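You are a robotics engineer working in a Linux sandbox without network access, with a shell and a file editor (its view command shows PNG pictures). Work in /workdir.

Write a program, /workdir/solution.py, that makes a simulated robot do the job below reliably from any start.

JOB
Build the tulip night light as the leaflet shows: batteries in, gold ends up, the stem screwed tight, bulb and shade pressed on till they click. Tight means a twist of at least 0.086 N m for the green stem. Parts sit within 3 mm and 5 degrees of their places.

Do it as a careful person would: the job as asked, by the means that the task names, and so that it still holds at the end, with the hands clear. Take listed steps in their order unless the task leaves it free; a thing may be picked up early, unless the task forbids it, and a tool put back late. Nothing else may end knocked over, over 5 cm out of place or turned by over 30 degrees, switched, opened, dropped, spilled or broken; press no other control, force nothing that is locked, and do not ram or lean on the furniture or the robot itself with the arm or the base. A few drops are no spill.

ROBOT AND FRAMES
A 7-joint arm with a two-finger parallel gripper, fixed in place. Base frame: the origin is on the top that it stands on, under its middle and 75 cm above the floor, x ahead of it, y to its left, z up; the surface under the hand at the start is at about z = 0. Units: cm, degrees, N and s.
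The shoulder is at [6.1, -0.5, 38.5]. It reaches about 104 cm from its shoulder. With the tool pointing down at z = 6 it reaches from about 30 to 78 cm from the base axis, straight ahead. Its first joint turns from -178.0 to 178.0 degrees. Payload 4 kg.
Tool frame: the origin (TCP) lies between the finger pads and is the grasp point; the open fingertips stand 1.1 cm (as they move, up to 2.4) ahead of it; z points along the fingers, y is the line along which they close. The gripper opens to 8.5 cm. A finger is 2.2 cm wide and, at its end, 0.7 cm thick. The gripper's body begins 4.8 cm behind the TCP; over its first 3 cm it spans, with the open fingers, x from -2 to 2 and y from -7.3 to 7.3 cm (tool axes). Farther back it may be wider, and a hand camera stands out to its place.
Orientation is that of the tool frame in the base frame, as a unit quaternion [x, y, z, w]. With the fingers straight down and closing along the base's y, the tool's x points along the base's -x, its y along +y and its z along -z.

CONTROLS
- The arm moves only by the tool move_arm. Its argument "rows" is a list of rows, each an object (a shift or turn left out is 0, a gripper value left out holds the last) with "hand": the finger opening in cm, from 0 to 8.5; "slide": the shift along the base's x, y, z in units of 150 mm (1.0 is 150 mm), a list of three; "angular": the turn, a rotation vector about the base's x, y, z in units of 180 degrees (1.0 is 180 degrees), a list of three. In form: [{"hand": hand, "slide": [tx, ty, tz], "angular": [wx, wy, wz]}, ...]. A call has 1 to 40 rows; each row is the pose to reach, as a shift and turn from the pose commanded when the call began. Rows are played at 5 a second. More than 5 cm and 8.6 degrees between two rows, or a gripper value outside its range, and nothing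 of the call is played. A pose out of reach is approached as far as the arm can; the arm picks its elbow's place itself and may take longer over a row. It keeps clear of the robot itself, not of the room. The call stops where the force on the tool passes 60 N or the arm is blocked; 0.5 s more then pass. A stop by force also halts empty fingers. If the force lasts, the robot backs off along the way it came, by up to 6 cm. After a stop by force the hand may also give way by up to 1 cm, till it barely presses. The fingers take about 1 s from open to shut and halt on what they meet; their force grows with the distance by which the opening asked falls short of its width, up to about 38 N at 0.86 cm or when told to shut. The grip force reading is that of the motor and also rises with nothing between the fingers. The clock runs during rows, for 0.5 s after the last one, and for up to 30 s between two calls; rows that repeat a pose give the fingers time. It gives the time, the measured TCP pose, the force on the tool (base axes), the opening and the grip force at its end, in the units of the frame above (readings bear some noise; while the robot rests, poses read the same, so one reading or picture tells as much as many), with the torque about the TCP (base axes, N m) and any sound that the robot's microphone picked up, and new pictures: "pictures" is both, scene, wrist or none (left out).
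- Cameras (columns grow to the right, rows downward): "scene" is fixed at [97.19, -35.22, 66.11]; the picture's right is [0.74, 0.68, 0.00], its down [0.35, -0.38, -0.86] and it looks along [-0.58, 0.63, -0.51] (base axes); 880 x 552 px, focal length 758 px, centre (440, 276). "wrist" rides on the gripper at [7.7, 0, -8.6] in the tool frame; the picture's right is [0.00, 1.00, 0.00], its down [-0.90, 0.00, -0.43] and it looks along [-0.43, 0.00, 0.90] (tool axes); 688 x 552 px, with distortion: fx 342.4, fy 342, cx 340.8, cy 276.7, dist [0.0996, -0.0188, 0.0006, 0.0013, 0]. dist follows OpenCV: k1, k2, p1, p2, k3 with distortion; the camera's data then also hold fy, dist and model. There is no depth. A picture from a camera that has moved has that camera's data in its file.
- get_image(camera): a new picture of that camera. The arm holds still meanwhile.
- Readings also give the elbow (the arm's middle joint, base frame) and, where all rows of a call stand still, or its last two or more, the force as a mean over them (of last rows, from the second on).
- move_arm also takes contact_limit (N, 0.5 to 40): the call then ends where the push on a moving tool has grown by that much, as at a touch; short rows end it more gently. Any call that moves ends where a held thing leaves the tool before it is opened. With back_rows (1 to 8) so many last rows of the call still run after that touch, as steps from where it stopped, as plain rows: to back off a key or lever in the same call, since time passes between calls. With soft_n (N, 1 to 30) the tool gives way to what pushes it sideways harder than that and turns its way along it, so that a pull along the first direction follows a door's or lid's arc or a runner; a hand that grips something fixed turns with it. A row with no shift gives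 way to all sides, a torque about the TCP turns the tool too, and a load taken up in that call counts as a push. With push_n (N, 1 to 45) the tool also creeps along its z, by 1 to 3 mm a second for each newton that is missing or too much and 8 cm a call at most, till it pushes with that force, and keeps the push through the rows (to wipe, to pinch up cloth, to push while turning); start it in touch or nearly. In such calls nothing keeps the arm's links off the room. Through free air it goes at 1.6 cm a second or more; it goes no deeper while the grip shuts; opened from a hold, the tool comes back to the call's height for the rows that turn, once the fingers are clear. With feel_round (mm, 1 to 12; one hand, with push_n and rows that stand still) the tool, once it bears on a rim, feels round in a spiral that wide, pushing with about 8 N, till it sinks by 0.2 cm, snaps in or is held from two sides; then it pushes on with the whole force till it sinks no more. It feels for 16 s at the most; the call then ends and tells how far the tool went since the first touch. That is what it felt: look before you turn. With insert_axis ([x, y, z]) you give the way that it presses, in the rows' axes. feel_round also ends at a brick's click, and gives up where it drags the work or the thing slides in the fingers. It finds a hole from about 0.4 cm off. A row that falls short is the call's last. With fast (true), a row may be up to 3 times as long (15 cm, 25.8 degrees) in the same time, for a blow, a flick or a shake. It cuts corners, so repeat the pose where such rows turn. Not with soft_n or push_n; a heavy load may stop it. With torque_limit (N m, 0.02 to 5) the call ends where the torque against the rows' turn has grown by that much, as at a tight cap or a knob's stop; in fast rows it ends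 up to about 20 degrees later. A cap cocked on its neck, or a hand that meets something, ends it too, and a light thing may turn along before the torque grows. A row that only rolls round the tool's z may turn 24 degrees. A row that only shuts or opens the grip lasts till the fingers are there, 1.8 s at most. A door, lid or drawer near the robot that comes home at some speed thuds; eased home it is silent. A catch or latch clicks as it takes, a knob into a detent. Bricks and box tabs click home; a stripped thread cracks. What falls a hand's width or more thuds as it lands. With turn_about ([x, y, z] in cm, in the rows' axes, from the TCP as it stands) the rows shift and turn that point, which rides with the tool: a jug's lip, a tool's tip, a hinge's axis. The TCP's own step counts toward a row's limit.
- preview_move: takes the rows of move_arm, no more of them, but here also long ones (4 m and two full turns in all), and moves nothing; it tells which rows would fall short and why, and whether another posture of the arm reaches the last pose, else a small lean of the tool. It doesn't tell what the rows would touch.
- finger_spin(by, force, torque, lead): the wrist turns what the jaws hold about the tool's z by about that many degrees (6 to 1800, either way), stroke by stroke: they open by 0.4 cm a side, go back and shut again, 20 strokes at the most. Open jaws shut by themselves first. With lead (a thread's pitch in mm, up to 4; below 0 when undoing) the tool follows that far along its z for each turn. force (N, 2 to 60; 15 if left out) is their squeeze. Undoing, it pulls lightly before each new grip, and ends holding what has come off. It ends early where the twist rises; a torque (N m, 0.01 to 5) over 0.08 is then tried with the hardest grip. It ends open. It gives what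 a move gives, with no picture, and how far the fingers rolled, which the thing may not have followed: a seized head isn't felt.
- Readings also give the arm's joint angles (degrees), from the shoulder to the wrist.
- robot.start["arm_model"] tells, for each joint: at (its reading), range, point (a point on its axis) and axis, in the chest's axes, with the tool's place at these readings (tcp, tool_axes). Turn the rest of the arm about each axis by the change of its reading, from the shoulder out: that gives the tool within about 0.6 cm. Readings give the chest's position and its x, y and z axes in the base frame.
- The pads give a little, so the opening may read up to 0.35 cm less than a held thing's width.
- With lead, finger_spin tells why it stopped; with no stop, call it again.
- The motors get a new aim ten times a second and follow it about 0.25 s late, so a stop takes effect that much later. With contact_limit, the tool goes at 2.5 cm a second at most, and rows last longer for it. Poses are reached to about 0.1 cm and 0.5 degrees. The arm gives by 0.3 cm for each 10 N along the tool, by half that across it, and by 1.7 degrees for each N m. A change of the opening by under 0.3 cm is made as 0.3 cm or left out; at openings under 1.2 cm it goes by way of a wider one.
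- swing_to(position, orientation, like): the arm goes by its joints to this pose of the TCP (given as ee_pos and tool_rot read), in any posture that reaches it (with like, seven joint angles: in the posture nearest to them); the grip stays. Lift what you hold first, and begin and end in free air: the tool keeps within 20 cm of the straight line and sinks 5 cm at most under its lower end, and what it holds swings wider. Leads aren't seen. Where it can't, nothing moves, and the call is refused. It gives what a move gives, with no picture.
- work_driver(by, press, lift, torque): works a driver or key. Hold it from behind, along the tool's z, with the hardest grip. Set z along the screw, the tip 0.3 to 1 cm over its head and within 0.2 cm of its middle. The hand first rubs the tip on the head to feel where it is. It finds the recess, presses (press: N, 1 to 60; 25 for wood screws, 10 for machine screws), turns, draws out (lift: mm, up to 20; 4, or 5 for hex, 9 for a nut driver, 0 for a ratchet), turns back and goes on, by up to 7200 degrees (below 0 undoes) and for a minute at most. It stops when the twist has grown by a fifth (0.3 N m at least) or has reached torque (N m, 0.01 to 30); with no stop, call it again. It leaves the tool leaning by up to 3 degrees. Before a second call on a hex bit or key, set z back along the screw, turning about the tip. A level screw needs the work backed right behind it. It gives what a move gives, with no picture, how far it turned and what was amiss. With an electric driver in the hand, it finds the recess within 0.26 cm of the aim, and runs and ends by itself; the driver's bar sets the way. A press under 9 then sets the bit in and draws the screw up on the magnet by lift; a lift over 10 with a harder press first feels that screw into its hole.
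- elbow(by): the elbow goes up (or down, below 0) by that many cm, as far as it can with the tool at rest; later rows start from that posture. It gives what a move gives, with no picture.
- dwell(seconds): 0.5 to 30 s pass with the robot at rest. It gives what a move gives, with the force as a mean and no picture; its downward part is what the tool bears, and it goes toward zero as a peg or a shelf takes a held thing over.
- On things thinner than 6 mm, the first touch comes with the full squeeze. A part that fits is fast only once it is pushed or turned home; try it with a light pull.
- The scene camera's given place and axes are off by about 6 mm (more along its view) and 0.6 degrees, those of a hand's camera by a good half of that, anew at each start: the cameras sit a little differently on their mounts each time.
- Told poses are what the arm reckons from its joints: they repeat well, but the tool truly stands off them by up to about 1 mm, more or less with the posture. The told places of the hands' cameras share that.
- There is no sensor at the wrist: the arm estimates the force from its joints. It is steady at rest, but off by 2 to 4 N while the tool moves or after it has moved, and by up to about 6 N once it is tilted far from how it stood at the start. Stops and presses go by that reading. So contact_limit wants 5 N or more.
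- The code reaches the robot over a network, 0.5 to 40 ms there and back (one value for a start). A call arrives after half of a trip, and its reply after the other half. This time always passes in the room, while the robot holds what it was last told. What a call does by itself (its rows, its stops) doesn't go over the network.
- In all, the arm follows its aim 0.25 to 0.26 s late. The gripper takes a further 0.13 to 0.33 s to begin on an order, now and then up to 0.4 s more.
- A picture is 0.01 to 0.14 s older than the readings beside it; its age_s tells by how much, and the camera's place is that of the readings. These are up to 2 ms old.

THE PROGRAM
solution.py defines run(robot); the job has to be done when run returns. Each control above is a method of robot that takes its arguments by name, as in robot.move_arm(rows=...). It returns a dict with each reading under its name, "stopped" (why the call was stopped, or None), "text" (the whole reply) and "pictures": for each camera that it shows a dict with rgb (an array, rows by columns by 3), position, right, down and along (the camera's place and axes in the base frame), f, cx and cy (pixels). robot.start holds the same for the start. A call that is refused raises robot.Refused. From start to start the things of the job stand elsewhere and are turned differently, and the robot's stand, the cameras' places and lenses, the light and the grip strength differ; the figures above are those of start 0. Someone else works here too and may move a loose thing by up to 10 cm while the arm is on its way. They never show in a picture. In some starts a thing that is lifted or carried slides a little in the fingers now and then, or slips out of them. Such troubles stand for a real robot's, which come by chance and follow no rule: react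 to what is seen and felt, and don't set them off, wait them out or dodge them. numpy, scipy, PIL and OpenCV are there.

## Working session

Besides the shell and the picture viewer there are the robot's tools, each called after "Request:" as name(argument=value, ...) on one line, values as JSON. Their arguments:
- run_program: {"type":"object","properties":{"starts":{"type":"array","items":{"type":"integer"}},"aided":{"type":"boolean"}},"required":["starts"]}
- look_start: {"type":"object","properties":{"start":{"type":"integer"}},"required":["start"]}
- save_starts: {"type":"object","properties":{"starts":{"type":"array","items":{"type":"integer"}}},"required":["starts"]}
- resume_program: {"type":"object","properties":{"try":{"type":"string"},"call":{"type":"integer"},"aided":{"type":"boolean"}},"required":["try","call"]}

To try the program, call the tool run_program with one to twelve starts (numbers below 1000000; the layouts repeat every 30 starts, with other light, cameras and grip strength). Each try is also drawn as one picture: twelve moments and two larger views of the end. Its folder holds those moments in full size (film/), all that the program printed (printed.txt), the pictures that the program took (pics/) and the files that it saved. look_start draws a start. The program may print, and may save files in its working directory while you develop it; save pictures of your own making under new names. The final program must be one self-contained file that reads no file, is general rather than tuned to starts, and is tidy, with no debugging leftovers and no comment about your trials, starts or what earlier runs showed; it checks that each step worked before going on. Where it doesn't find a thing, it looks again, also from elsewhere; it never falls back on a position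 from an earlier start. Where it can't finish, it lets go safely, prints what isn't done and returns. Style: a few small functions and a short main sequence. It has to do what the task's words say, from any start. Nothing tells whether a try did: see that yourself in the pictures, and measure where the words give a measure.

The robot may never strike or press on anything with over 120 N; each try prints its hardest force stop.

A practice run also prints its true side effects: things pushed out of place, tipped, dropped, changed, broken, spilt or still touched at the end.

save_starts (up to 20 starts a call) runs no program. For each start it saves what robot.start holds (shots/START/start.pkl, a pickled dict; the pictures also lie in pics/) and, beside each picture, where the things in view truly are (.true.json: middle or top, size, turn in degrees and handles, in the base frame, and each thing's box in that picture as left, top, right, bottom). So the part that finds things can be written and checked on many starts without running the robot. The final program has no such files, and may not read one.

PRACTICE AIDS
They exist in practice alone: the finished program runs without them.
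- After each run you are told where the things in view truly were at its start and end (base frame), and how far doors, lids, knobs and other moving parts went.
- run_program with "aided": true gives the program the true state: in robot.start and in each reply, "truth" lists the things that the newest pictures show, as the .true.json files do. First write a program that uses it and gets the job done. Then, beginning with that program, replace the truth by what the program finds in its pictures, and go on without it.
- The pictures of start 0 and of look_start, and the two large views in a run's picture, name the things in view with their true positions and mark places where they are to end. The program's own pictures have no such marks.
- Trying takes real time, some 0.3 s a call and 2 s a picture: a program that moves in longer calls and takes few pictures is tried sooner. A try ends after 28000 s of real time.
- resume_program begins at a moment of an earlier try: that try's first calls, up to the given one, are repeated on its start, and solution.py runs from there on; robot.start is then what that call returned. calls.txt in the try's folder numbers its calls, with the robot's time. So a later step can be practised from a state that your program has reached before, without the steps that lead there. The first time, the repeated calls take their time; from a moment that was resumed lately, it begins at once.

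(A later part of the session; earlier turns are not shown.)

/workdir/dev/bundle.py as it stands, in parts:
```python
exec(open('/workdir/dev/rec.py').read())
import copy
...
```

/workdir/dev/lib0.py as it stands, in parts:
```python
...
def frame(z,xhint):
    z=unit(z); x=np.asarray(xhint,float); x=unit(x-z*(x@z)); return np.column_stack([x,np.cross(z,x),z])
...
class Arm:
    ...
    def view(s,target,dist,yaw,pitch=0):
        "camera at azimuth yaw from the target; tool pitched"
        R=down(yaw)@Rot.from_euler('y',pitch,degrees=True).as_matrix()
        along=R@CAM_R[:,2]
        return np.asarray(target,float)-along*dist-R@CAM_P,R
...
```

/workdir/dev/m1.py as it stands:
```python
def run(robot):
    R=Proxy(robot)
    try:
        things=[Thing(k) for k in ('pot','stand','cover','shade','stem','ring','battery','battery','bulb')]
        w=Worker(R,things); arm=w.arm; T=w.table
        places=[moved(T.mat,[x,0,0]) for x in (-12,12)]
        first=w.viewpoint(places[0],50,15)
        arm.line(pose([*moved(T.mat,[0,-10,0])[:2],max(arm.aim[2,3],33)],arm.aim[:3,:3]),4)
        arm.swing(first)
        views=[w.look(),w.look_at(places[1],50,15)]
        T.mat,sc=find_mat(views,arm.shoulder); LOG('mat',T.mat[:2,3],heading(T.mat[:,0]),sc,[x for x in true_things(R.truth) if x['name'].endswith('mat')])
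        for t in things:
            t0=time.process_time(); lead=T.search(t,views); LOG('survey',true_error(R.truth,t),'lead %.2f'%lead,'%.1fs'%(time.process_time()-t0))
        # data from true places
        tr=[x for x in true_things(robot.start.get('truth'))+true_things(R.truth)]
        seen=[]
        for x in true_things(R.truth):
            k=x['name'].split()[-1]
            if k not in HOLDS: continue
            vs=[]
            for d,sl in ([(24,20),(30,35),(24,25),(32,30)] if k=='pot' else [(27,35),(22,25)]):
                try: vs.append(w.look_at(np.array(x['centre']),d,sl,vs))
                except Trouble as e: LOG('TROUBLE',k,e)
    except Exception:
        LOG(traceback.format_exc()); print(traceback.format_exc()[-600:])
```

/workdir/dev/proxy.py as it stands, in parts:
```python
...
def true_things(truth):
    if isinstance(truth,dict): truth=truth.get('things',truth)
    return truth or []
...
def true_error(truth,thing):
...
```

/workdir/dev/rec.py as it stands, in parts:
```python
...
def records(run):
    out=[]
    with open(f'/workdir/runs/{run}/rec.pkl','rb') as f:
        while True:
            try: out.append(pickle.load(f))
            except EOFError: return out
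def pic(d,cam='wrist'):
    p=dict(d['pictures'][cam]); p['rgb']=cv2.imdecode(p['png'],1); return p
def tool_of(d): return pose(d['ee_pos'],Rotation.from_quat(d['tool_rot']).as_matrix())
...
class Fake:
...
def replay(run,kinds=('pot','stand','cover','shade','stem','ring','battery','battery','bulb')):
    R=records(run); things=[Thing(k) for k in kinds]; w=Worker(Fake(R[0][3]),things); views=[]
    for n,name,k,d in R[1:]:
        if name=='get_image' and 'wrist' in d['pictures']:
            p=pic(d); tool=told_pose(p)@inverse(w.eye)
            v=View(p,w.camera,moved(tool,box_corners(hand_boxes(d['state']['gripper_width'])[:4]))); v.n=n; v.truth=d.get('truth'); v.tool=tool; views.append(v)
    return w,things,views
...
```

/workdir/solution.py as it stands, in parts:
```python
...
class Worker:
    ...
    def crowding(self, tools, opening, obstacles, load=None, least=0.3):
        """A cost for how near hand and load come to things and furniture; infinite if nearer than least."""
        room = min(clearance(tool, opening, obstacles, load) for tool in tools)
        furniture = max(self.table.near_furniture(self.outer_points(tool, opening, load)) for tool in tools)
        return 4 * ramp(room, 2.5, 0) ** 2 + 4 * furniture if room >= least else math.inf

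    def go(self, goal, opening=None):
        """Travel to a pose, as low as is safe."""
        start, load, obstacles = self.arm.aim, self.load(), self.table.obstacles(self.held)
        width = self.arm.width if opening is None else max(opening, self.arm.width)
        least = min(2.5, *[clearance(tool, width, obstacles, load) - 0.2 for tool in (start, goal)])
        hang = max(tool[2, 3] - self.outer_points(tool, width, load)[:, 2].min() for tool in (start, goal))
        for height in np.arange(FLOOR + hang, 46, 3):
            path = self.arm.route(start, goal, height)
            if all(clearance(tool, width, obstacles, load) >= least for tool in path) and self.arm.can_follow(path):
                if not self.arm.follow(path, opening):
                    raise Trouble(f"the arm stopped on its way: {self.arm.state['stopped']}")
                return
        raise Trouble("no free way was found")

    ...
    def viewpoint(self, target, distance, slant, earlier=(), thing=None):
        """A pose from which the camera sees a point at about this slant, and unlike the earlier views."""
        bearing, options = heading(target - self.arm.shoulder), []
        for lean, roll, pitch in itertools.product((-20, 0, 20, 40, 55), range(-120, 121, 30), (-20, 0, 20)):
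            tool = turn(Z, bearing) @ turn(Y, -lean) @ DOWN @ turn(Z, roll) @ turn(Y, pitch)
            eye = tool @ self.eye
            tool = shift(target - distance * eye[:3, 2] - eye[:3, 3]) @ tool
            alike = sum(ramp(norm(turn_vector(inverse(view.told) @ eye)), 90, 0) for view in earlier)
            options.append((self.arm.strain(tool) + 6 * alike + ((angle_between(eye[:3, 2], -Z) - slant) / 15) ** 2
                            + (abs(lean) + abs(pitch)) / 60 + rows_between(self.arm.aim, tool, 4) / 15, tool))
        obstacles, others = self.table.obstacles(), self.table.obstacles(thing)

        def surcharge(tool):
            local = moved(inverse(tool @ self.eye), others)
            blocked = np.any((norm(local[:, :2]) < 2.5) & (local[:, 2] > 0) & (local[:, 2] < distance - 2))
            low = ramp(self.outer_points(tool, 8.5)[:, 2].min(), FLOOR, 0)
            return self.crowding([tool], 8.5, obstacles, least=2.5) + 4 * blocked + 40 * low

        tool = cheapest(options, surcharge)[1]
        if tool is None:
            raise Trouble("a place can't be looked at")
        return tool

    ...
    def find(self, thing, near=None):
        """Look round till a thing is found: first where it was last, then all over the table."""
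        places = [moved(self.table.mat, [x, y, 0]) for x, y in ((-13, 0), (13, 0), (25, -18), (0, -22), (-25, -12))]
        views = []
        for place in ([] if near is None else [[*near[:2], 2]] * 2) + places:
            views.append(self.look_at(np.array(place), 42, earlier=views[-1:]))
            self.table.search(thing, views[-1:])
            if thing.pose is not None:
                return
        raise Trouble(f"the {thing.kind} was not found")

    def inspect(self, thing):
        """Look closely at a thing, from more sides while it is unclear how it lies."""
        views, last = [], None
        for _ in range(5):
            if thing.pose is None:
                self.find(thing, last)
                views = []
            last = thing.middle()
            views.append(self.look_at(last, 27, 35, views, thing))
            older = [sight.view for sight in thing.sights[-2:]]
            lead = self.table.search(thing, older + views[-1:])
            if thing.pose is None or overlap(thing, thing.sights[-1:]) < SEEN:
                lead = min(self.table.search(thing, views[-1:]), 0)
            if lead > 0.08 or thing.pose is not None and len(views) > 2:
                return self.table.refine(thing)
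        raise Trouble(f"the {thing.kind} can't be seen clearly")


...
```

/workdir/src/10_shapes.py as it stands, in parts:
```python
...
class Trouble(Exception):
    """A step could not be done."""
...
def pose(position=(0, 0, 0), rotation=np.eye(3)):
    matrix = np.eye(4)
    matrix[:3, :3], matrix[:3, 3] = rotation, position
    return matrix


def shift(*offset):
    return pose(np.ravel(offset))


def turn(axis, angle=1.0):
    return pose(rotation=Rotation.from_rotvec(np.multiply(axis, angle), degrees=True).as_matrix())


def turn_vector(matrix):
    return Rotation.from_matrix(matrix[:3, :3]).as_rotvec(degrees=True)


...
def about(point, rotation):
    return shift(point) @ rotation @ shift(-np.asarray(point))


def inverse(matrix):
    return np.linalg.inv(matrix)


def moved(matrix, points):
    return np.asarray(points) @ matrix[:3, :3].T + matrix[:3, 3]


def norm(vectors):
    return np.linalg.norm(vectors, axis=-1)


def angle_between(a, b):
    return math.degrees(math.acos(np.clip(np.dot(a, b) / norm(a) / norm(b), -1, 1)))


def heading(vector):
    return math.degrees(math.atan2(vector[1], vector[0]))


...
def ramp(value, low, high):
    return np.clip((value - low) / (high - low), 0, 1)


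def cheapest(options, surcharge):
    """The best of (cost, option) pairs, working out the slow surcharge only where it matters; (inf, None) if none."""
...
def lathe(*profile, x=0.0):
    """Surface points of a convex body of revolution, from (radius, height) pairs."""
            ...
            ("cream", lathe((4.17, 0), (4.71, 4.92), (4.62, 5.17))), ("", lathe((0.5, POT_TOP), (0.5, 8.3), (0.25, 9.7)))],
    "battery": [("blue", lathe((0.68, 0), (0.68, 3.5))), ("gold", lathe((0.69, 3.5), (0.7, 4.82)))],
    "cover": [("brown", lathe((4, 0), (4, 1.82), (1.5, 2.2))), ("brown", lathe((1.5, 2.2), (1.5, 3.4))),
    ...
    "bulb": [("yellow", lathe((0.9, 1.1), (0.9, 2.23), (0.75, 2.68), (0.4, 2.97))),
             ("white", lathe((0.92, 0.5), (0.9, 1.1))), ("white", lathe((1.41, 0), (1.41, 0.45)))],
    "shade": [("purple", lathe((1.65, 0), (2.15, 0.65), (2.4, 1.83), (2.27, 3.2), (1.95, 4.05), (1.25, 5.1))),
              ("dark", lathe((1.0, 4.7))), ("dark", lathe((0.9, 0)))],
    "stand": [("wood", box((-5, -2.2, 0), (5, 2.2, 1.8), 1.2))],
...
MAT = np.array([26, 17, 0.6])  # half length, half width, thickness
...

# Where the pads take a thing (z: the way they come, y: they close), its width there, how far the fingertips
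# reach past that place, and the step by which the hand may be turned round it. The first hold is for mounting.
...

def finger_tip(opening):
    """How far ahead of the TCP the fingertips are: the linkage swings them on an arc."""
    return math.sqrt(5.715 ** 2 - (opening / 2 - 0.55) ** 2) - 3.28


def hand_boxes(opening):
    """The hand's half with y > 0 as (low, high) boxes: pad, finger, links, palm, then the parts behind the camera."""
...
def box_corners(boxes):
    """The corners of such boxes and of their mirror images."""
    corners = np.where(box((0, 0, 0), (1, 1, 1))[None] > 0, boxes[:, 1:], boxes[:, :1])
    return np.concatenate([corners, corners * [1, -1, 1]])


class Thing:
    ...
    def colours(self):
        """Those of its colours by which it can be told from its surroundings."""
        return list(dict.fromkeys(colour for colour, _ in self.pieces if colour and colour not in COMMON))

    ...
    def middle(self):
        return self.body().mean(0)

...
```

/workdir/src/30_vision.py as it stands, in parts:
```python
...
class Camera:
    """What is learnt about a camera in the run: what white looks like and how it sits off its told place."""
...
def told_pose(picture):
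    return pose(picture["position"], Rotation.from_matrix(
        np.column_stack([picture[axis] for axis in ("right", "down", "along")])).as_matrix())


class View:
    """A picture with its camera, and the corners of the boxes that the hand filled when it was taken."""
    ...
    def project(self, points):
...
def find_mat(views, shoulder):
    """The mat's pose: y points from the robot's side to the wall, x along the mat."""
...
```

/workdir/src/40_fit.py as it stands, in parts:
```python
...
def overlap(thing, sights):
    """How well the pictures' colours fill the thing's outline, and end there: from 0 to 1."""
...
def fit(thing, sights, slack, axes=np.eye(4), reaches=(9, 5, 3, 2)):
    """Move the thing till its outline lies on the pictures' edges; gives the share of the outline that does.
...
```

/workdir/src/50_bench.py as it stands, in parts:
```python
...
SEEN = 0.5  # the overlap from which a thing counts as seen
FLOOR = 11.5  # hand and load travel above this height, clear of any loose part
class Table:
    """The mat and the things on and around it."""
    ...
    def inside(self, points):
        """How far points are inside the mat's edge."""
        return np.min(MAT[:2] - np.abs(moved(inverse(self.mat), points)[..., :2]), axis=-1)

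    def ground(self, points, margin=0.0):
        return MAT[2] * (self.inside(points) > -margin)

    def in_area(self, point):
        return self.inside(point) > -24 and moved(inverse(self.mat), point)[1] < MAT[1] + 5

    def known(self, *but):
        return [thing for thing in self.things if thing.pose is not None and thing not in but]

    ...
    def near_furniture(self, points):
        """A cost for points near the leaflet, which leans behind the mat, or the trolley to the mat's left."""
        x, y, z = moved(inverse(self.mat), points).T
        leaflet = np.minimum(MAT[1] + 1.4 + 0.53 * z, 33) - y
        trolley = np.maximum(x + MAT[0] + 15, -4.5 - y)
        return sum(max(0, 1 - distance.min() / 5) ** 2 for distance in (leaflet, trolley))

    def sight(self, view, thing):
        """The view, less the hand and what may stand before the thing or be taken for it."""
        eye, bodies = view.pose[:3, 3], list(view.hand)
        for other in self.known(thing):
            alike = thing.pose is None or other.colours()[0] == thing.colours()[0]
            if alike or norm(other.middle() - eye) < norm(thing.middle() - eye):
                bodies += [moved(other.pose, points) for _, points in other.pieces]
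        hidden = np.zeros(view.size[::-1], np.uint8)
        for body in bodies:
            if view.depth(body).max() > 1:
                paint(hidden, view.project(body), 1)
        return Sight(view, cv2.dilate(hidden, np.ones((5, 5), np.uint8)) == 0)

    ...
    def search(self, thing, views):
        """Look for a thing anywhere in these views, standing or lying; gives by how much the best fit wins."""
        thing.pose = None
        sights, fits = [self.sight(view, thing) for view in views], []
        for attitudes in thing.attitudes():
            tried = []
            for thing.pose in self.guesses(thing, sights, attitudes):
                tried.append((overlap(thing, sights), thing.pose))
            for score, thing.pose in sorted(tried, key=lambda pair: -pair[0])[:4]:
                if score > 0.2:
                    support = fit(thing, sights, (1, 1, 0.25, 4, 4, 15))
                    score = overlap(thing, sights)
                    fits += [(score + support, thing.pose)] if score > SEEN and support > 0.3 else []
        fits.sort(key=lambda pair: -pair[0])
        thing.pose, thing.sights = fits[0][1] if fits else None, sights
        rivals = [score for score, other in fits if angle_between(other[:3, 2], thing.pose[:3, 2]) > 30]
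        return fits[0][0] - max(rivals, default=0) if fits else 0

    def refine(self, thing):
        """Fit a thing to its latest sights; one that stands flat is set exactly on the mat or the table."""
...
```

```bash
cd /workdir && python3 - <<'E'
s=open('src/10_shapes.py').read()
s=s.replace('''("white", lathe((1.41, 0), (1.41, 0.45)))''','''("white", lathe((1.2, 0), (1.42, 0.34), (1.42, 0.42)))''')
s=s.replace('''lathe((1.65, 0), (2.15, 0.65), (2.4, 1.83), (2.27, 3.2), (1.95, 4.05), (1.25, 5.1))),
              ("dark", lathe((1.0, 4.7))), ("dark", lathe((0.9, 0)))],''','''lathe((1.65, 0), (2.23, 0.73), (2.46, 1.85), (2.27, 3.5), (1.85, 4.48), (1.18, 5.33))),
              ("dark", lathe((0.86, 5.17))), ("dark", lathe((0.92, 0.05)))],''')
s=s.replace('''[("blue", lathe((0.68, 0), (0.68, 3.5))), ("gold", lathe((0.69, 3.5), (0.7, 4.82)))]''','''[("blue", lathe((0.68, 0), (0.68, 3.55))), ("gold", lathe((0.69, 3.55), (0.7, 4.83)))]''')
a=s.index('# Where the pads take'); b=s.index('def finger_tip')
s=s[:a]+'''# Where the pads take a thing (z: the way they come, y: the way they close), its width there, how far the
# fingertips reach past that place, and the step by which the hand may be turned about z. The first is for mounting.
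Hold = namedtuple("Hold", "site width depth step")


def round_hold(height, width, depth):
    return Hold(shift(0, 0, height) @ turn(X, 180), width, depth, 15)


def leaf_hold(side):
    return Hold(turn(Z, side) @ shift(3.1, 0, 3.95) @ turn(Y, -138) @ turn(Z, 90), 0.25, 1.1, 180)


HOLDS = {
    "pot": [round_hold(7.0, 1.0, 1.1)],
    "battery": [round_hold(3.9, 1.4, 1.1), round_hold(2.7, 1.4, 1.1)],
    "cover": [round_hold(3.05, 3.05, 0.5)],
    "stem": [round_hold(6.2, 1.2, 1.1), round_hold(3.8, 1.2, 1.1), round_hold(0.9, 2.8, 1.1)],
    "ring": [round_hold(1.6, 2.4, 0.7), leaf_hold(0), leaf_hold(180)],
    "bulb": [round_hold(1.75, 1.8, 1.0)],
    "shade": [round_hold(1.9, 4.9, 0.9)],
}


'''+s[b:]
open('src/10_shapes.py','w').write(s)
s=open('src/50_bench.py').read()
a=s.index('    def sight('); b=s.index('        hidden = np.zeros')
s=s[:a]+'''    def sight(self, view, thing):
        """The view, less the hand and what may stand before the thing or be taken for it."""
        eye, bodies = view.pose[:3, 3], list(view.hand)
        distance = math.inf if thing.pose is None else norm(thing.middle() - eye)
        for other in self.known(thing):
            for colour, points in other.pieces:
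                if colour in thing.colours() or norm(moved(other.pose, points.mean(0)) - eye) < distance:
                    bodies.append(moved(other.pose, points))
'''+s[b:]
s=s.replace('''        return self.inside(point) > -24 and moved(inverse(self.mat), point)[1] < MAT[1] + 5''','''        return self.inside(point) > -24 and moved(inverse(self.mat), point)[1] < MAT[1] + 4''')
s=s.replace("fits += [(score + support, thing.pose)] if score > SEEN and support > 0.3 else []","fits += [(score * support, thing.pose)] if score > SEEN and support > 0.3 else []")
open('src/50_bench.py','w').write(s)
E
cat > src/20_arm.py <<'E'


# ---------------------------------------------------------------- the arm

DOWN = turn(X, 180)  # fingers down, camera on the side away from the robot


def rows_between(a, b, step):
    return max(norm(b[:3, 3] - a[:3, 3]) / step, norm(turn_vector(b @ inverse(a))) / 7.5)


def straight(start, goal, step):
    offset, rotation = goal[:3, 3] - start[:3, 3], turn_vector(goal @ inverse(start))
    return [pose(start[:3, 3] + offset * share, (turn(rotation, share) @ start)[:3, :3])
            for share in np.linspace(0, 1, math.ceil(rows_between(start, goal, step) + 1e-6) + 1)[1:]]


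class Arm:
    """The robot's controls in terms of absolute tool poses, and its kinematics."""

    def __init__(self, robot):
        self.robot, self.state, self.heard = robot, robot.start, ""
        self.aim = self.home = self.tool
        model = robot.start["arm_model"]
        self.zero, self.axes = np.array(model["at"]), np.array(model["axis"], float)
        self.pivots = np.add(model["point"], robot.start["chest position"])
        self.shoulder = np.array([*self.pivots[0, :2], self.pivots[1, 2]])
        self.upper, self.lower = norm(self.pivots[3] - self.pivots[1]), norm(self.pivots[5] - self.pivots[3])
        self.hand = norm(self.home[:3, 3] - self.pivots[5])
        self.span = (26.0, self.upper + self.lower - 0.8)

    @property
    def tool(self):
        return pose(self.state["ee_pos"], Rotation.from_quat(self.state["tool_rot"]).as_matrix())

    @property
    def width(self):
        return self.state["gripper_width"]

    def call(self, control, **arguments):
        """Use a control; False if it was stopped."""
        try:
            self.state = getattr(self.robot, control)(**arguments)
        except self.robot.Refused as refusal:
            self.aim = self.tool
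            raise Trouble(f"{control} was refused: {refusal}") from None
        self.heard += " ".join(line for line in self.state["text"].splitlines() if line.startswith("heard"))
        off = inverse(self.aim) @ self.tool
        if self.state["stopped"] or norm(off[:3, 3]) > 0.25 or norm(turn_vector(off)) > 1.5:
            self.aim = self.tool
        return not self.state["stopped"]

    def line(self, goal, step=3.0, **options):
        """Go straight to a pose; False if the arm stopped on the way."""
        path = straight(self.aim, goal, step) + [goal]
        for first in range(0, len(path), 40):
            rows = [{"slide": list((tool[:3, 3] - self.aim[:3, 3]) / 15),
                     "angular": list(turn_vector(tool @ inverse(self.aim)) / 180)} for tool in path[first:first + 40]]
            self.aim = path[first:first + 40][-1]
            if not self.call("move_arm", rows=rows, **options):
                return False
        return norm(self.tool[:3, 3] - goal[:3, 3]) < 0.6

    def swing(self, goal):
        """Go to a pose by the joints, ending with the elbow up."""
        self.aim = goal
        return self.call("swing_to", position=list(goal[:3, 3]), like=list(self.solve(goal, self.posture(goal))),
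                         orientation=list(Rotation.from_matrix(goal[:3, :3]).as_quat()))

    def grip(self, opening):
        self.call("move_arm", rows=[{"hand": opening}, {}])

    def chain(self, joints):
        """How each link is displaced from the start at these joint angles."""
        turns = [about(*joint) for joint in zip(self.pivots, map(turn, self.axes, joints - self.zero))]
        return list(itertools.accumulate(turns, np.matmul))

    def solve(self, tool, joints):
        """The joint angles near these that reach a pose, with the elbow's swivel kept."""
        joints = np.array(joints, float)
        for _ in range(8):
            links = self.chain(joints)
            now = links[-1] @ self.home
            axes = np.radians([link[:3, :3] @ axis for link, axis in zip(links, self.axes)])
            levers = now[:3, 3] - [moved(link, pivot) for link, pivot in zip(links, self.pivots)]
            slopes = np.c_[np.cross(axes, levers), 30 * axes].T * [1, 1, 0, 1, 1, 1, 1]
            error = np.r_[tool[:3, 3] - now[:3, 3], 30 * np.radians(turn_vector(tool @ inverse(now)))]
            joints += slopes.T @ np.linalg.solve(slopes @ slopes.T + 1e-3 * np.eye(6), error)
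        return joints

    def sweep(self, start, goal):
        """The tool's poses during a swing."""
        ends = self.solve(start, self.state["joint angles"]), self.solve(goal, self.posture(goal))
        count = int(np.abs(ends[1] - ends[0])[:6].max() / 2.5) + 12
        return [self.chain(joints)[-1] @ self.home for joints in np.linspace(*ends, count)]

    def wrist(self, tool):
        return tool[:3, 3] - self.hand * tool[:3, 2] - self.shoulder

    def posture(self, tool):
        """Roughly the joint angles that reach a pose with the elbow up."""
        wrist = self.wrist(tool)
        span = np.clip(norm(wrist), *self.span)
        inner = [math.degrees(math.acos((a * a + span * span - b * b) / (2 * a * span)))
                 for a, b in ((self.upper, self.lower), (self.lower, self.upper))]
        bearing, lean = heading(wrist), angle_between(wrist, Z)
        local = turn(Y, -lean - inner[1]) @ turn(Z, -bearing) @ tool
        twist = (heading(local[:2, 2]) + 90) % 180 - 90
        local = turn(Z, -twist) @ local
        roll = math.degrees(math.atan2(local[1, 0], -local[1, 1]))
        return np.array([bearing, lean - inner[0], 0, sum(inner), -twist, heading(local[[2, 0], 2]), roll])

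    def strain(self, tool):
        """How awkward a pose is for the arm: 0 is easy, infinite is out of reach."""
        span = norm(self.wrist(tool))
        if not self.span[0] <= span <= self.span[1]:
            return math.inf
        twist, bend, roll = self.posture(tool)[4:]
        if abs(roll) > 150 or abs(bend) > 108:
            return math.inf
        return ((roll / 115) ** 4 + (bend / 100) ** 6 + (twist / 70) ** 4 + 2 * ramp(bend, 25, 0)
                + 2 * ramp(span, self.span[1] - 2, self.span[1]))

    def raised(self, tool, height):
        """The pose lifted to at least this height, and drawn in or out level as far as the arm's reach needs."""
        tool = shift(0, 0, max(0, height - tool[2, 3])) @ tool
        wrist = self.wrist(tool)
        low, high = (math.sqrt(max(span ** 2 - wrist[2] ** 2, 1)) for span in self.span)
        radius = norm(wrist[:2])
        return shift(*wrist[:2] * (np.clip(radius, low, high) / radius - 1), 0) @ tool
E
cat > src/60_hand.py <<'E'


# ---------------------------------------------------------------- looking and moving over the table

def clearance(tool, opening, obstacles, load=None):
    """The least distance, up to 3, from the hand and its load (points in the tool frame) to any obstacle point."""
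    local = moved(inverse(tool), obstacles)
    local = local[np.abs(local[:, :2]).max(1) < 13]
    if not len(local):
        return 3.0
    boxes, folded = hand_boxes(opening), np.c_[local[:, 0], np.abs(local[:, 1]), local[:, 2]]
    room = norm(np.maximum(np.maximum(boxes[:, :1] - folded, folded - boxes[:, 1:]), 0)).min()
    return min(3.0, room, 3.0 if load is None else cKDTree(local).query(load, distance_upper_bound=3)[0].min())


def hand_points(tool, opening, load=None):
    points = box_corners(hand_boxes(opening)).reshape(-1, 3)
    return moved(tool, points if load is None else np.vstack([points, load]))


class Worker:
    """The arm with its camera at the table. Grasp is the pose of the held thing in the tool frame."""

    def __init__(self, robot, things):
        self.robot, self.arm, self.camera = robot, Arm(robot), Camera()
        self.eye = inverse(self.arm.tool) @ told_pose(robot.start["pictures"]["wrist"])
        scene = View(robot.start["pictures"]["scene"], Camera())
        self.table = Table(find_mat([scene], self.arm.shoulder)[0], things)
        self.held, self.grasp = None, None

    def load(self):
        return moved(self.grasp, self.held.points()) if self.held else None

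    def crowding(self, tools, opening, obstacles, load=None, least=0.3):
        """A cost for how near hand and load come to things and furniture; infinite if nearer than least."""
        room = min(clearance(tool, opening, obstacles, load) for tool in tools)
        hand = np.vstack([hand_points(tool, opening) for tool in tools])
        if room < least or np.min(hand[:, 2] - self.table.ground(hand, 0.5)) < 0.08:
            return math.inf
        elbow = [moved(link, pivot) for link, pivot in zip(self.arm.chain(self.arm.posture(tools[0])), self.arm.pivots)]
        return 4 * ramp(room, 2.5, 0) ** 2 + 4 * self.table.near_furniture(np.vstack([hand, elbow[2:]]))

    def go(self, goal, opening=None):
        """Travel to a pose, straight if it is near, else by way of the lowest safe height."""
        arm, load, obstacles = self.arm, self.load(), self.table.obstacles(self.held)
        before, after = arm.width, arm.width if opening is None else opening
        least = min(2.5, clearance(arm.aim, before, obstacles, load), clearance(goal, after, obstacles, load)) - 0.3

        def free(path, width):
            return all(clearance(tool, width, obstacles, load) >= least for tool in path)

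        up = over = arm.aim
        if rows_between(arm.aim, goal, 5) > 2.5 or not free(straight(arm.aim, goal, 1), max(before, after)):
            for height in np.arange(FLOOR + 2, 46, 1.5):
                up, over = arm.raised(arm.aim, height), arm.raised(goal, height)
                sweep = arm.sweep(up, over)
                if (min(hand_points(tool, before, load)[:, 2].min() for tool in sweep) > FLOOR
                        and free(straight(arm.aim, up, 1) + sweep, before) and free(straight(over, goal, 1), after)):
                    break
            else:
                raise Trouble("no free way was found")
        self.must(rows_between(arm.aim, up, 1) < 0.02 or arm.line(up))
        self.must(over is up or arm.swing(over))
        if abs(after - before) > 0.3:
            arm.grip(after)
        self.must(rows_between(arm.aim, goal, 1) < 0.02 or arm.line(goal))

    def must(self, arrived):
        if not arrived:
            raise Trouble(f"the arm stopped on its way: {self.arm.state['stopped']}")

    def look(self):
        picture = self.robot.get_image(camera="wrist")["pictures"]["wrist"]
        tool = told_pose(picture) @ inverse(self.eye)
        if self.held:
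            self.held.pose = tool @ self.grasp
        return View(picture, self.camera, moved(tool, box_corners(hand_boxes(self.arm.width)[:4])))

    def viewpoint(self, target, distance, slant, earlier=(), thing=None):
        """A pose from which the camera sees a point at about this slant, and unlike the earlier views."""
        bearing, options = heading(target - self.arm.shoulder), []
        for lean, roll, pitch in itertools.product((-20, 0, 20, 40, 55), range(-120, 121, 30), (-15, 0, 15)):
            tool = turn(Z, bearing) @ turn(Y, -lean) @ DOWN @ turn(Z, roll) @ turn(Y, pitch)
            eye = tool @ self.eye
            tool = shift(target - distance * eye[:3, 2] - eye[:3, 3]) @ tool
            alike = sum(ramp(norm(turn_vector(inverse(view.told) @ eye)), 90, 0) for view in earlier)
            options.append((self.arm.strain(tool) + 6 * alike + ((angle_between(eye[:3, 2], -Z) - slant) / 15) ** 2
                            + (abs(lean) + abs(pitch)) / 40 + rows_between(self.arm.aim, tool, 4) / 12, tool))
        obstacles, others = self.table.obstacles(self.held), self.table.obstacles(self.held, thing)

        def surcharge(tool):
            local = moved(inverse(tool @ self.eye), others)
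            blocked = np.any((norm(local[:, :2]) < 2.5) & (local[:, 2] > 0) & (local[:, 2] < distance - 2))
            low = ramp(hand_points(tool, 8.5, self.load())[:, 2].min(), FLOOR, 0)
            return self.crowding([tool], 8.5, obstacles, self.load(), least=2.5) + 4 * blocked + 40 * low

        tool = cheapest(options, surcharge)[1]
        if tool is None:
            raise Trouble("a place can't be looked at")
        return tool

    def look_at(self, target, distance, slant=25, earlier=(), thing=None):
        self.go(self.viewpoint(target, distance, slant, earlier, thing), None if self.held else 8.5)
        return self.look()

    def find(self, thing, near=None):
        """Look round till a thing is found: first where it was last, then all over the table."""
        places = [moved(self.table.mat, [x, y, 0]) for x, y in ((-15, 2), (15, 2), (30, -18), (0, -22), (-25, -15))]
        views = []
        for place in ([] if near is None else [[*near[:2], 2]] * 2) + places:
            views.append(self.look_at(np.array(place), 40, earlier=views[-1:]))
            self.table.search(thing, views[-1:])
            if thing.pose is not None:
                return
        raise Trouble(f"the {thing.kind} was not found")

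    def inspect(self, thing, last=None):
        """Look closely at a thing, from more sides while it is unclear how it lies."""
        views = []
        for _ in range(5):
            if thing.pose is None:
                self.find(thing, last)
                views = []
            last = thing.middle()
            views.append(self.look_at(last, 26, 33, views, thing))
            older = [sight.view for sight in thing.sights[-2:]]
            lead = self.table.search(thing, older + views[-1:])
            if thing.pose is None or overlap(thing, thing.sights[-1:]) < SEEN:
                lead = min(self.table.search(thing, views[-1:]), 0)
            if lead > 0.08 or thing.pose is not None and len(views) > 2:
                return self.table.refine(thing)
        raise Trouble(f"the {thing.kind} can't be seen clearly")
E
cat > dev/t_arm.py <<'E'
exec(open('/workdir/dev/rec.py').read())
R=records('011_start17'); a=Arm(Fake(R[0][3]))
for n,name,k,d in R:
    if name=='move_arm':
        t=tool_of(d); q=a.posture(t); s=a.solve(t,q); e=inverse(t)@a.chain(s)[-1]@a.home; e2=inverse(t)@a.chain(np.array(d['joint angles']))[-1]@a.home
        print(np.round(d['joint angles']),q.round(),s.round(),'%.2f %.2f | %.2f'%(norm(e[:3,3]),norm(turn_vector(e)),norm(e2[:3,3])),'%.1f'%a.strain(t))
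t0=time.time()
for i in range(100): a.strain(t)
print((time.time()-t0)*10,'ms')
E
python3 dev/t_arm.py
cat > dev/t_search.py <<'E'
exec(open('/workdir/dev/rec.py').read())
for run in sys.argv[1:]:
    w,things,V=replay(run); T=w.table; T.mat,_=find_mat(V[:2],w.arm.shoulder); pot=things[0]
    tr=[x for v in V[::-1] for x in true_things(v.truth)]
    T.search(pot,V[:2]); print(run,true_error(tr,pot))
    fit(pot,[T.sight(v,pot) for v in V[:5]],(1,1,.3,3,3,10,.3,.3,.3,.4,.4,.4)); print(true_error(tr,pot),w.camera.mount[:3,3],turn_vector(w.camera.mount))
    for t in things[1:]:
        t0=time.process_time(); lead=T.search(t,V[:2]); print('  ',true_error(tr,t),'lead %.2f'%lead,'%.1fs'%(time.process_time()-t0), t.pose is not None and 'ov %.2f sup %.2f'%(overlap(t,t.sights),fit(t,t.sights,[.001]*6,reaches=(2,))))
    for t in things[2:]:
        if t.pose is None: continue
        near=sorted(V,key=lambda v:norm(t.middle()-v.pose[:3,3])+.03*norm(v.project(t.middle())-v.centre))
        lead=T.search(t,V[:2]+near[1:2]); T.refine(t); print('  close',true_error(tr,t),'lead %.2f'%lead,'ov %.2f sup %.2f'%(overlap(t,t.sights),fit(t,t.sights,[.001]*6,reaches=(2,))))
E
python3 dev/t_search.py 011_start3 011_start17 011_start26
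```

```text
[ -17.   37.   23.   65.  -14.   81. -142.] [ -28.   36.    0.   64.    0.   80. -151.] [ -29.   36.    0.   64.    0.   80. -151.] 0.00 0.00 | 0.07 inf
[-34.  42. -10.  53.   5.  66. -26.] [-30.  41.   0.  54.  -3.  65. -23.] [-30.  41.   0.  54.  -3.  66. -22.] 0.00 0.00 | 0.05 0.1
[-21.  53.  -8.  65.   7.  62. -33.] [-17.  53.   0.  65.   0.  62. -29.] [-17.  53.   0.  65.   0.  62. -29.] 0.00 0.00 | 0.04 0.1
[-24.  53. -29.  59.  24.  73.  42.] [-12.  50.   0.  60.  -0.  70.  56.] [-12.  50.   0.  60.  -0.  70.  56.] 0.00 0.00 | 0.06 0.2
[ -11.   48.   14.   75.  -12.   58. -109.] [ -18.   48.    0.   74.   -0.   58. -118.] [ -18.   48.    0.   74.   -0.   58. -118.] 0.00 0.00 | 0.07 1.1
[-30.  60.   3.  47.  -3.  72. -56.] [-30.  60.   0.  47.  -0.  73. -57.] [-31.  60.   0.  47.  -0.  73. -57.] 0.00 0.00 | 0.03 0.2
[-32.  63. -15.  51.  15.  67.  22.] [-27.  62.   0.  52.   0.  66.  29.] [-27.  62.   0.  52.   0.  66.  29.] 0.00 0.00 | 0.03 0.1
[-21.  47.  -8.  84.  34.  51.  16.] [-17.  47.   0.  84.  26.  49.  21.] [-17.  47.   0.  84.  26.  49.  21.] 0.00 0.00 | 0.02 0.0
[-35.  52.   1.  74.  -0.  54. -29.] [-36.  52.   0.  74.   0.  53. -29.] [-36.  53.   0.  74.   0.  53. -29.] 0.00 0.00 | 0.07 0.0
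[-13.  40. -32. 103.  29.  46.  30.] [  8.  35.   0. 103.   0.  41.  55.] [  8.  35.   0. 103.   0.  41.  55.] 0.00 0.00 | 0.02 0.1
[-18.  45. -36. 108.  41.  40.  51.] [  6.  39.   0. 109.   0.  32.  87.] [  6.  39.   0. 109.   0.  32.  87.] 0.00 0.00 | 0.02 0.3
[-38.  48. -27.  78.  23.  59.  40.] [-23.  45.   0.  79.  -0.  56.  57.] [-23.  45.   0.  79.  -0.  56.  57.] 0.00 0.00 | 0.03 0.1
[-29.  48.  -2.  82.   2.  50. -30.] [-27.  48.   0.  82.  -0.  50. -29.] [-27.  48.   0.  82.  -0.  50. -29.] 0.00 0.00 | 0.04 0.0
[ 35.  60.  57. 119.  64.  -7. -21.] [ -2.  45.   0. 118. -79. -38. 137.] [ -2.  45.   0. 118. -78. -38. 137.] 0.00 0.00 | 0.10 5.6
[-36.  57.  -8.  60.   8.  64.  -4.] [-32.  56.   0.  60.   0.  64.   0.] [-32.  56.   0.  60.   0.  64.   0.] 0.00 0.00 | 0.05 0.1
[-30.  49.  -8. 100. -10. -10. -43.] [-25.  49.   0. 101.  15. -10. -72.] [-25.  49.   0. 101.  16. -10. -73.] 0.00 0.00 | 0.08 2.2
[-38.  67. -31.  54.  22.  47.  25.] [-26.  63.   0.  55. -16.  46.  45.] [-26.  63.   0.  55. -16.  46.  45.] 0.00 0.00 | 0.07 0.0
[-50.  68. -28.  37.  26.  80.  48.] [-43.  65.   0.  37.  -0.  78.  57.] [-43.  65.   0.  37.   0.  78.  57.] 0.00 0.00 | 0.10 0.3
[-51.  67. -13.  42.  13.  72. -34.] [-47.  67.   0.  42.   0.  71. -29.] [-47.  67.   0.  42.   0.  71. -29.] 0.00 0.00 | 0.08 0.1
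0.1014852523803711 ms
011_start3 pot [29.77 40.52  5.45] tilt 1.0 ERR [-0.13 -0.08 -0.05] true tilt 0 dyaw -1
pot [29.97 40.62  5.34] tilt 0.6 ERR [ 0.07  0.02 -0.16] true tilt 0 dyaw -0 [ 0.22 -0.2   0.09] [-0.01 -0.1  -0.02]
   stand [31.02 25.38  1.34] tilt 11.9 ERR [ 0.02 -0.12 -0.16] true tilt 0 lead 0.61 0.2s ov 0.75 sup 0.81
   cover [36.6  16.16  2.21] tilt 1.8 ERR [ 0.    0.06 -0.09] true tilt 0 lead 0.78 0.2s ov 0.94 sup 0.83
   shade [46.96  0.66  2.21] tilt 104.8 ERR [ 0.06  0.16 -0.09] true tilt 109 lead 0.11 0.4s ov 0.88 sup 0.53
   stem [51.97 28.6   5.37] tilt 0.4 ERR [ 0.07  0.   -0.23] true tilt 0 lead 0.68 0.5s ov 0.98 sup 0.70
   ring [69.28 30.12  3.5 ] tilt 1.4 ERR [ 0.08 -0.08 -0.3 ] true tilt 0 dyaw 0 lead 0.36 0.3s ov 0.95 sup 0.84
   battery [41.51 35.68  3.22] tilt 0.3 ERR [ 0.11 -0.02  0.12] true tilt 0 lead 0.37 0.3s ov 0.72 sup 0.52
   battery [41.47 32.49  3.15] tilt 1.2 ERR [ 0.07 -0.01  0.05] true tilt 0 lead 0.24 0.2s ov 0.54 sup 0.45
   bulb [56.79 19.35  2.  ] tilt 0.5 ERR [-0.01 -0.05 -0.1 ] true tilt 0 lead 0.44 0.2s ov 0.96 sup 0.71
  close cover [36.66 16.15  2.26] tilt 0.4 ERR [ 0.06  0.05 -0.04] true tilt 0 lead 0.79 ov 0.95 sup 0.75
  close shade [46.94  0.46  2.05] tilt 108.0 ERR [ 0.04 -0.04 -0.25] true tilt 109 lead 0.23 ov 0.91 sup 0.69
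  close stem [51.94 28.61  5.58] tilt 0.1 ERR [ 0.04  0.01 -0.02] true tilt 0 lead 0.78 ov 1.00 sup 0.75
  close ring [69.18 30.21  3.77] tilt 0.3 ERR [-0.02  0.01 -0.03] true tilt 0 dyaw 0 lead 0.54 ov 0.96 sup 0.76
  close battery [41.51 35.69  3.1 ] tilt 0.1 ERR [ 0.11 -0.01 -0.  ] true tilt 0 lead 0.58 ov 0.85 sup 0.67
  close battery [41.49 32.5   3.1 ] tilt 0.0 ERR [ 0.09  0.   -0.  ] true tilt 0 lead 0.54 ov 0.78 sup 0.68
  close bulb [56.86 19.4   2.08] tilt 0.0 ERR [ 0.06  0.   -0.02] true tilt 0 lead 0.54 ov 0.98 sup 0.74
011_start17 pot [ 62.98 -16.43   5.55] tilt 3.6 ERR [ 0.08 -0.23  0.05] true tilt 0 dyaw 1
pot [ 62.8  -16.19   5.38] tilt 0.4 ERR [-0.1   0.01 -0.12] true tilt 0 dyaw 0 [-0.13 -0.15  0.59] [-0.51  0.22 -0.16]
   stand [ 46.97 -11.     1.48] tilt 1.2 ERR [-0.03 -0.1  -0.02] true tilt 0 lead 0.81 0.2s ov 0.92 sup 0.88
   cover [48.87  2.91  2.24] tilt 0.5 ERR [-0.03 -0.09 -0.06] true tilt 0 lead 0.80 0.1s ov 0.96 sup 0.84
   shade [ 52.38 -48.17   2.26] tilt 178.8 ERR [-0.12 -0.07 -0.44] true tilt 180 lead 0.06 0.4s ov 0.96 sup 0.75
   stem [ 57.73 -32.75   5.47] tilt 0.5 ERR [-0.07 -0.05 -0.13] true tilt 0 lead 0.69 0.5s ov 0.98 sup 0.70
   ring [ 54.1  -23.93   3.76] tilt 0.9 ERR [-0.1  -0.03 -0.04] true tilt 0 dyaw 0 lead 0.60 0.4s ov 1.00 sup 0.83
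   battery [ 63.14 -29.65   3.17] tilt 0.5 ERR [-0.06  0.05  0.07] true tilt 0 lead 0.43 0.3s ov 0.68 sup 0.66
   battery [ 52.79 -32.61   3.11] tilt 0.5 ERR [-0.01 -0.01  0.01] true tilt 0 lead 0.40 0.1s ov 0.68 sup 0.57
   bulb [ 77.11 -26.79   1.94] tilt 1.2 ERR [-0.09  0.01 -0.16] true tilt 0 lead 0.31 0.2s ov 0.97 sup 0.72
  close cover [48.89  3.01  2.23] tilt 0.2 ERR [-0.01  0.01 -0.07] true tilt 0 lead 0.80 ov 0.97 sup 0.74
  close shade [ 52.36 -48.11   2.37] tilt 179.1 ERR [-0.14 -0.01 -0.33] true tilt 180 lead 0.06 ov 0.94 sup 0.74
  close stem [ 57.75 -32.74   5.59] tilt 0.1 ERR [-0.05 -0.04 -0.01] true tilt 0 lead 0.74 ov 1.00 sup 0.74
  close ring [ 54.13 -23.91   3.74] tilt 0.2 ERR [-0.07 -0.01 -0.06] true tilt 0 dyaw 0 lead 0.84 ov 0.99 sup 0.84
  close battery [ 63.17 -29.69   3.09] tilt 0.1 ERR [-0.03  0.01 -0.01] true tilt 0 lead 0.62 ov 0.82 sup 0.72
  close battery [ 52.81 -32.56   3.09] tilt 0.1 ERR [ 0.01  0.04 -0.01] true tilt 0 lead 0.35 ov 0.59 sup 0.56
  close bulb [ 77.05 -26.79   2.09] tilt 0.1 ERR [-0.15  0.01 -0.01] true tilt 0 lead 0.38 ov 0.97 sup 0.77
011_start26 pot [67.26  3.36  5.26] tilt 3.9 ERR [ 5.76 17.16 -0.24] true tilt 0 dyaw -20
pot [67.11  3.14  5.44] tilt 6.8 ERR [ 5.61 16.94 -0.06] true tilt 0 dyaw -19 [-0.16  0.25  0.15] [0.18 0.24 0.04]
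   stand [ 46.27 -10.69   1.21] tilt 1.3 ERR [ 0.07  0.11 -0.29] true tilt 0 lead 0.74 0.1s ov 0.91 sup 0.81
   cover [48.55  2.17  2.05] tilt 0.7 ERR [ 0.05 -0.03 -0.25] true tilt 0 lead 0.79 0.2s ov 0.95 sup 0.82
   shade [ 78.75 -20.27   2.45] tilt 0.4 ERR [ 0.05  0.33 -0.85] true tilt 0 lead 0.18 0.6s ov 0.93 sup 0.75
   stem [ 90.13 -36.71   1.25] tilt 90.6 ERR [-0.17  0.19 -0.45] true tilt 86 lead 0.56 0.4s ov 0.85 sup 0.63
   ring [ 57.21 -33.35   3.2 ] tilt 1.0 ERR [ 0.11  0.25 -0.6 ] true tilt 0 dyaw 1 lead 0.54 0.4s ov 1.00 sup 0.78
   battery [ 50.87 -22.38   2.79] tilt 0.2 ERR [ 0.07  0.12 -0.31] true tilt 0 lead 0.26 0.2s ov 0.76 sup 0.65
   battery [40.05 -6.88  3.07] tilt 0.8 ERR [ 0.15  0.02 -0.03] true tilt 0 lead 0.22 0.1s ov 0.80 sup 0.56
   bulb [ 67.54 -39.98   1.42] tilt 1.1 ERR [ 0.04  0.42 -0.68] true tilt 0 lead 0.39 0.3s ov 0.98 sup 0.65
  close cover [48.41  2.28  1.73] tilt 0.2 ERR [-0.09  0.08 -0.57] true tilt 0 lead 0.66 ov 0.91 sup 0.57
  close shade [ 78.69 -20.5    3.19] tilt 0.4 ERR [-0.01  0.1  -0.11] true tilt 0 lead 0.13 ov 0.90 sup 0.50
  close stem [ 90.6  -36.97   1.22] tilt 86.3 ERR [ 0.3  -0.07 -0.48] true tilt 86 lead 0.61 ov 0.88 sup 0.71
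  close ring [ 57.11 -33.31   3.78] tilt 0.3 ERR [ 0.01  0.29 -0.02] true tilt 0 dyaw 0 lead 0.39 ov 0.96 sup 0.62
  close battery [ 50.9  -22.49   3.09] tilt 0.1 ERR [ 0.1   0.01 -0.01] true tilt 0 lead 0.64 ov 0.84 sup 0.67
  close battery [40.01 -6.78  3.1 ] tilt 0.1 ERR [ 0.11  0.12 -0.  ] true tilt 0 lead 0.45 ov 0.69 sup 0.62
  close bulb [ 67.51 -40.17   2.1 ] tilt 0.1 ERR [ 0.01  0.23 -0.  ] true tilt 0 lead 0.34 ov 0.94 sup 0.59
```

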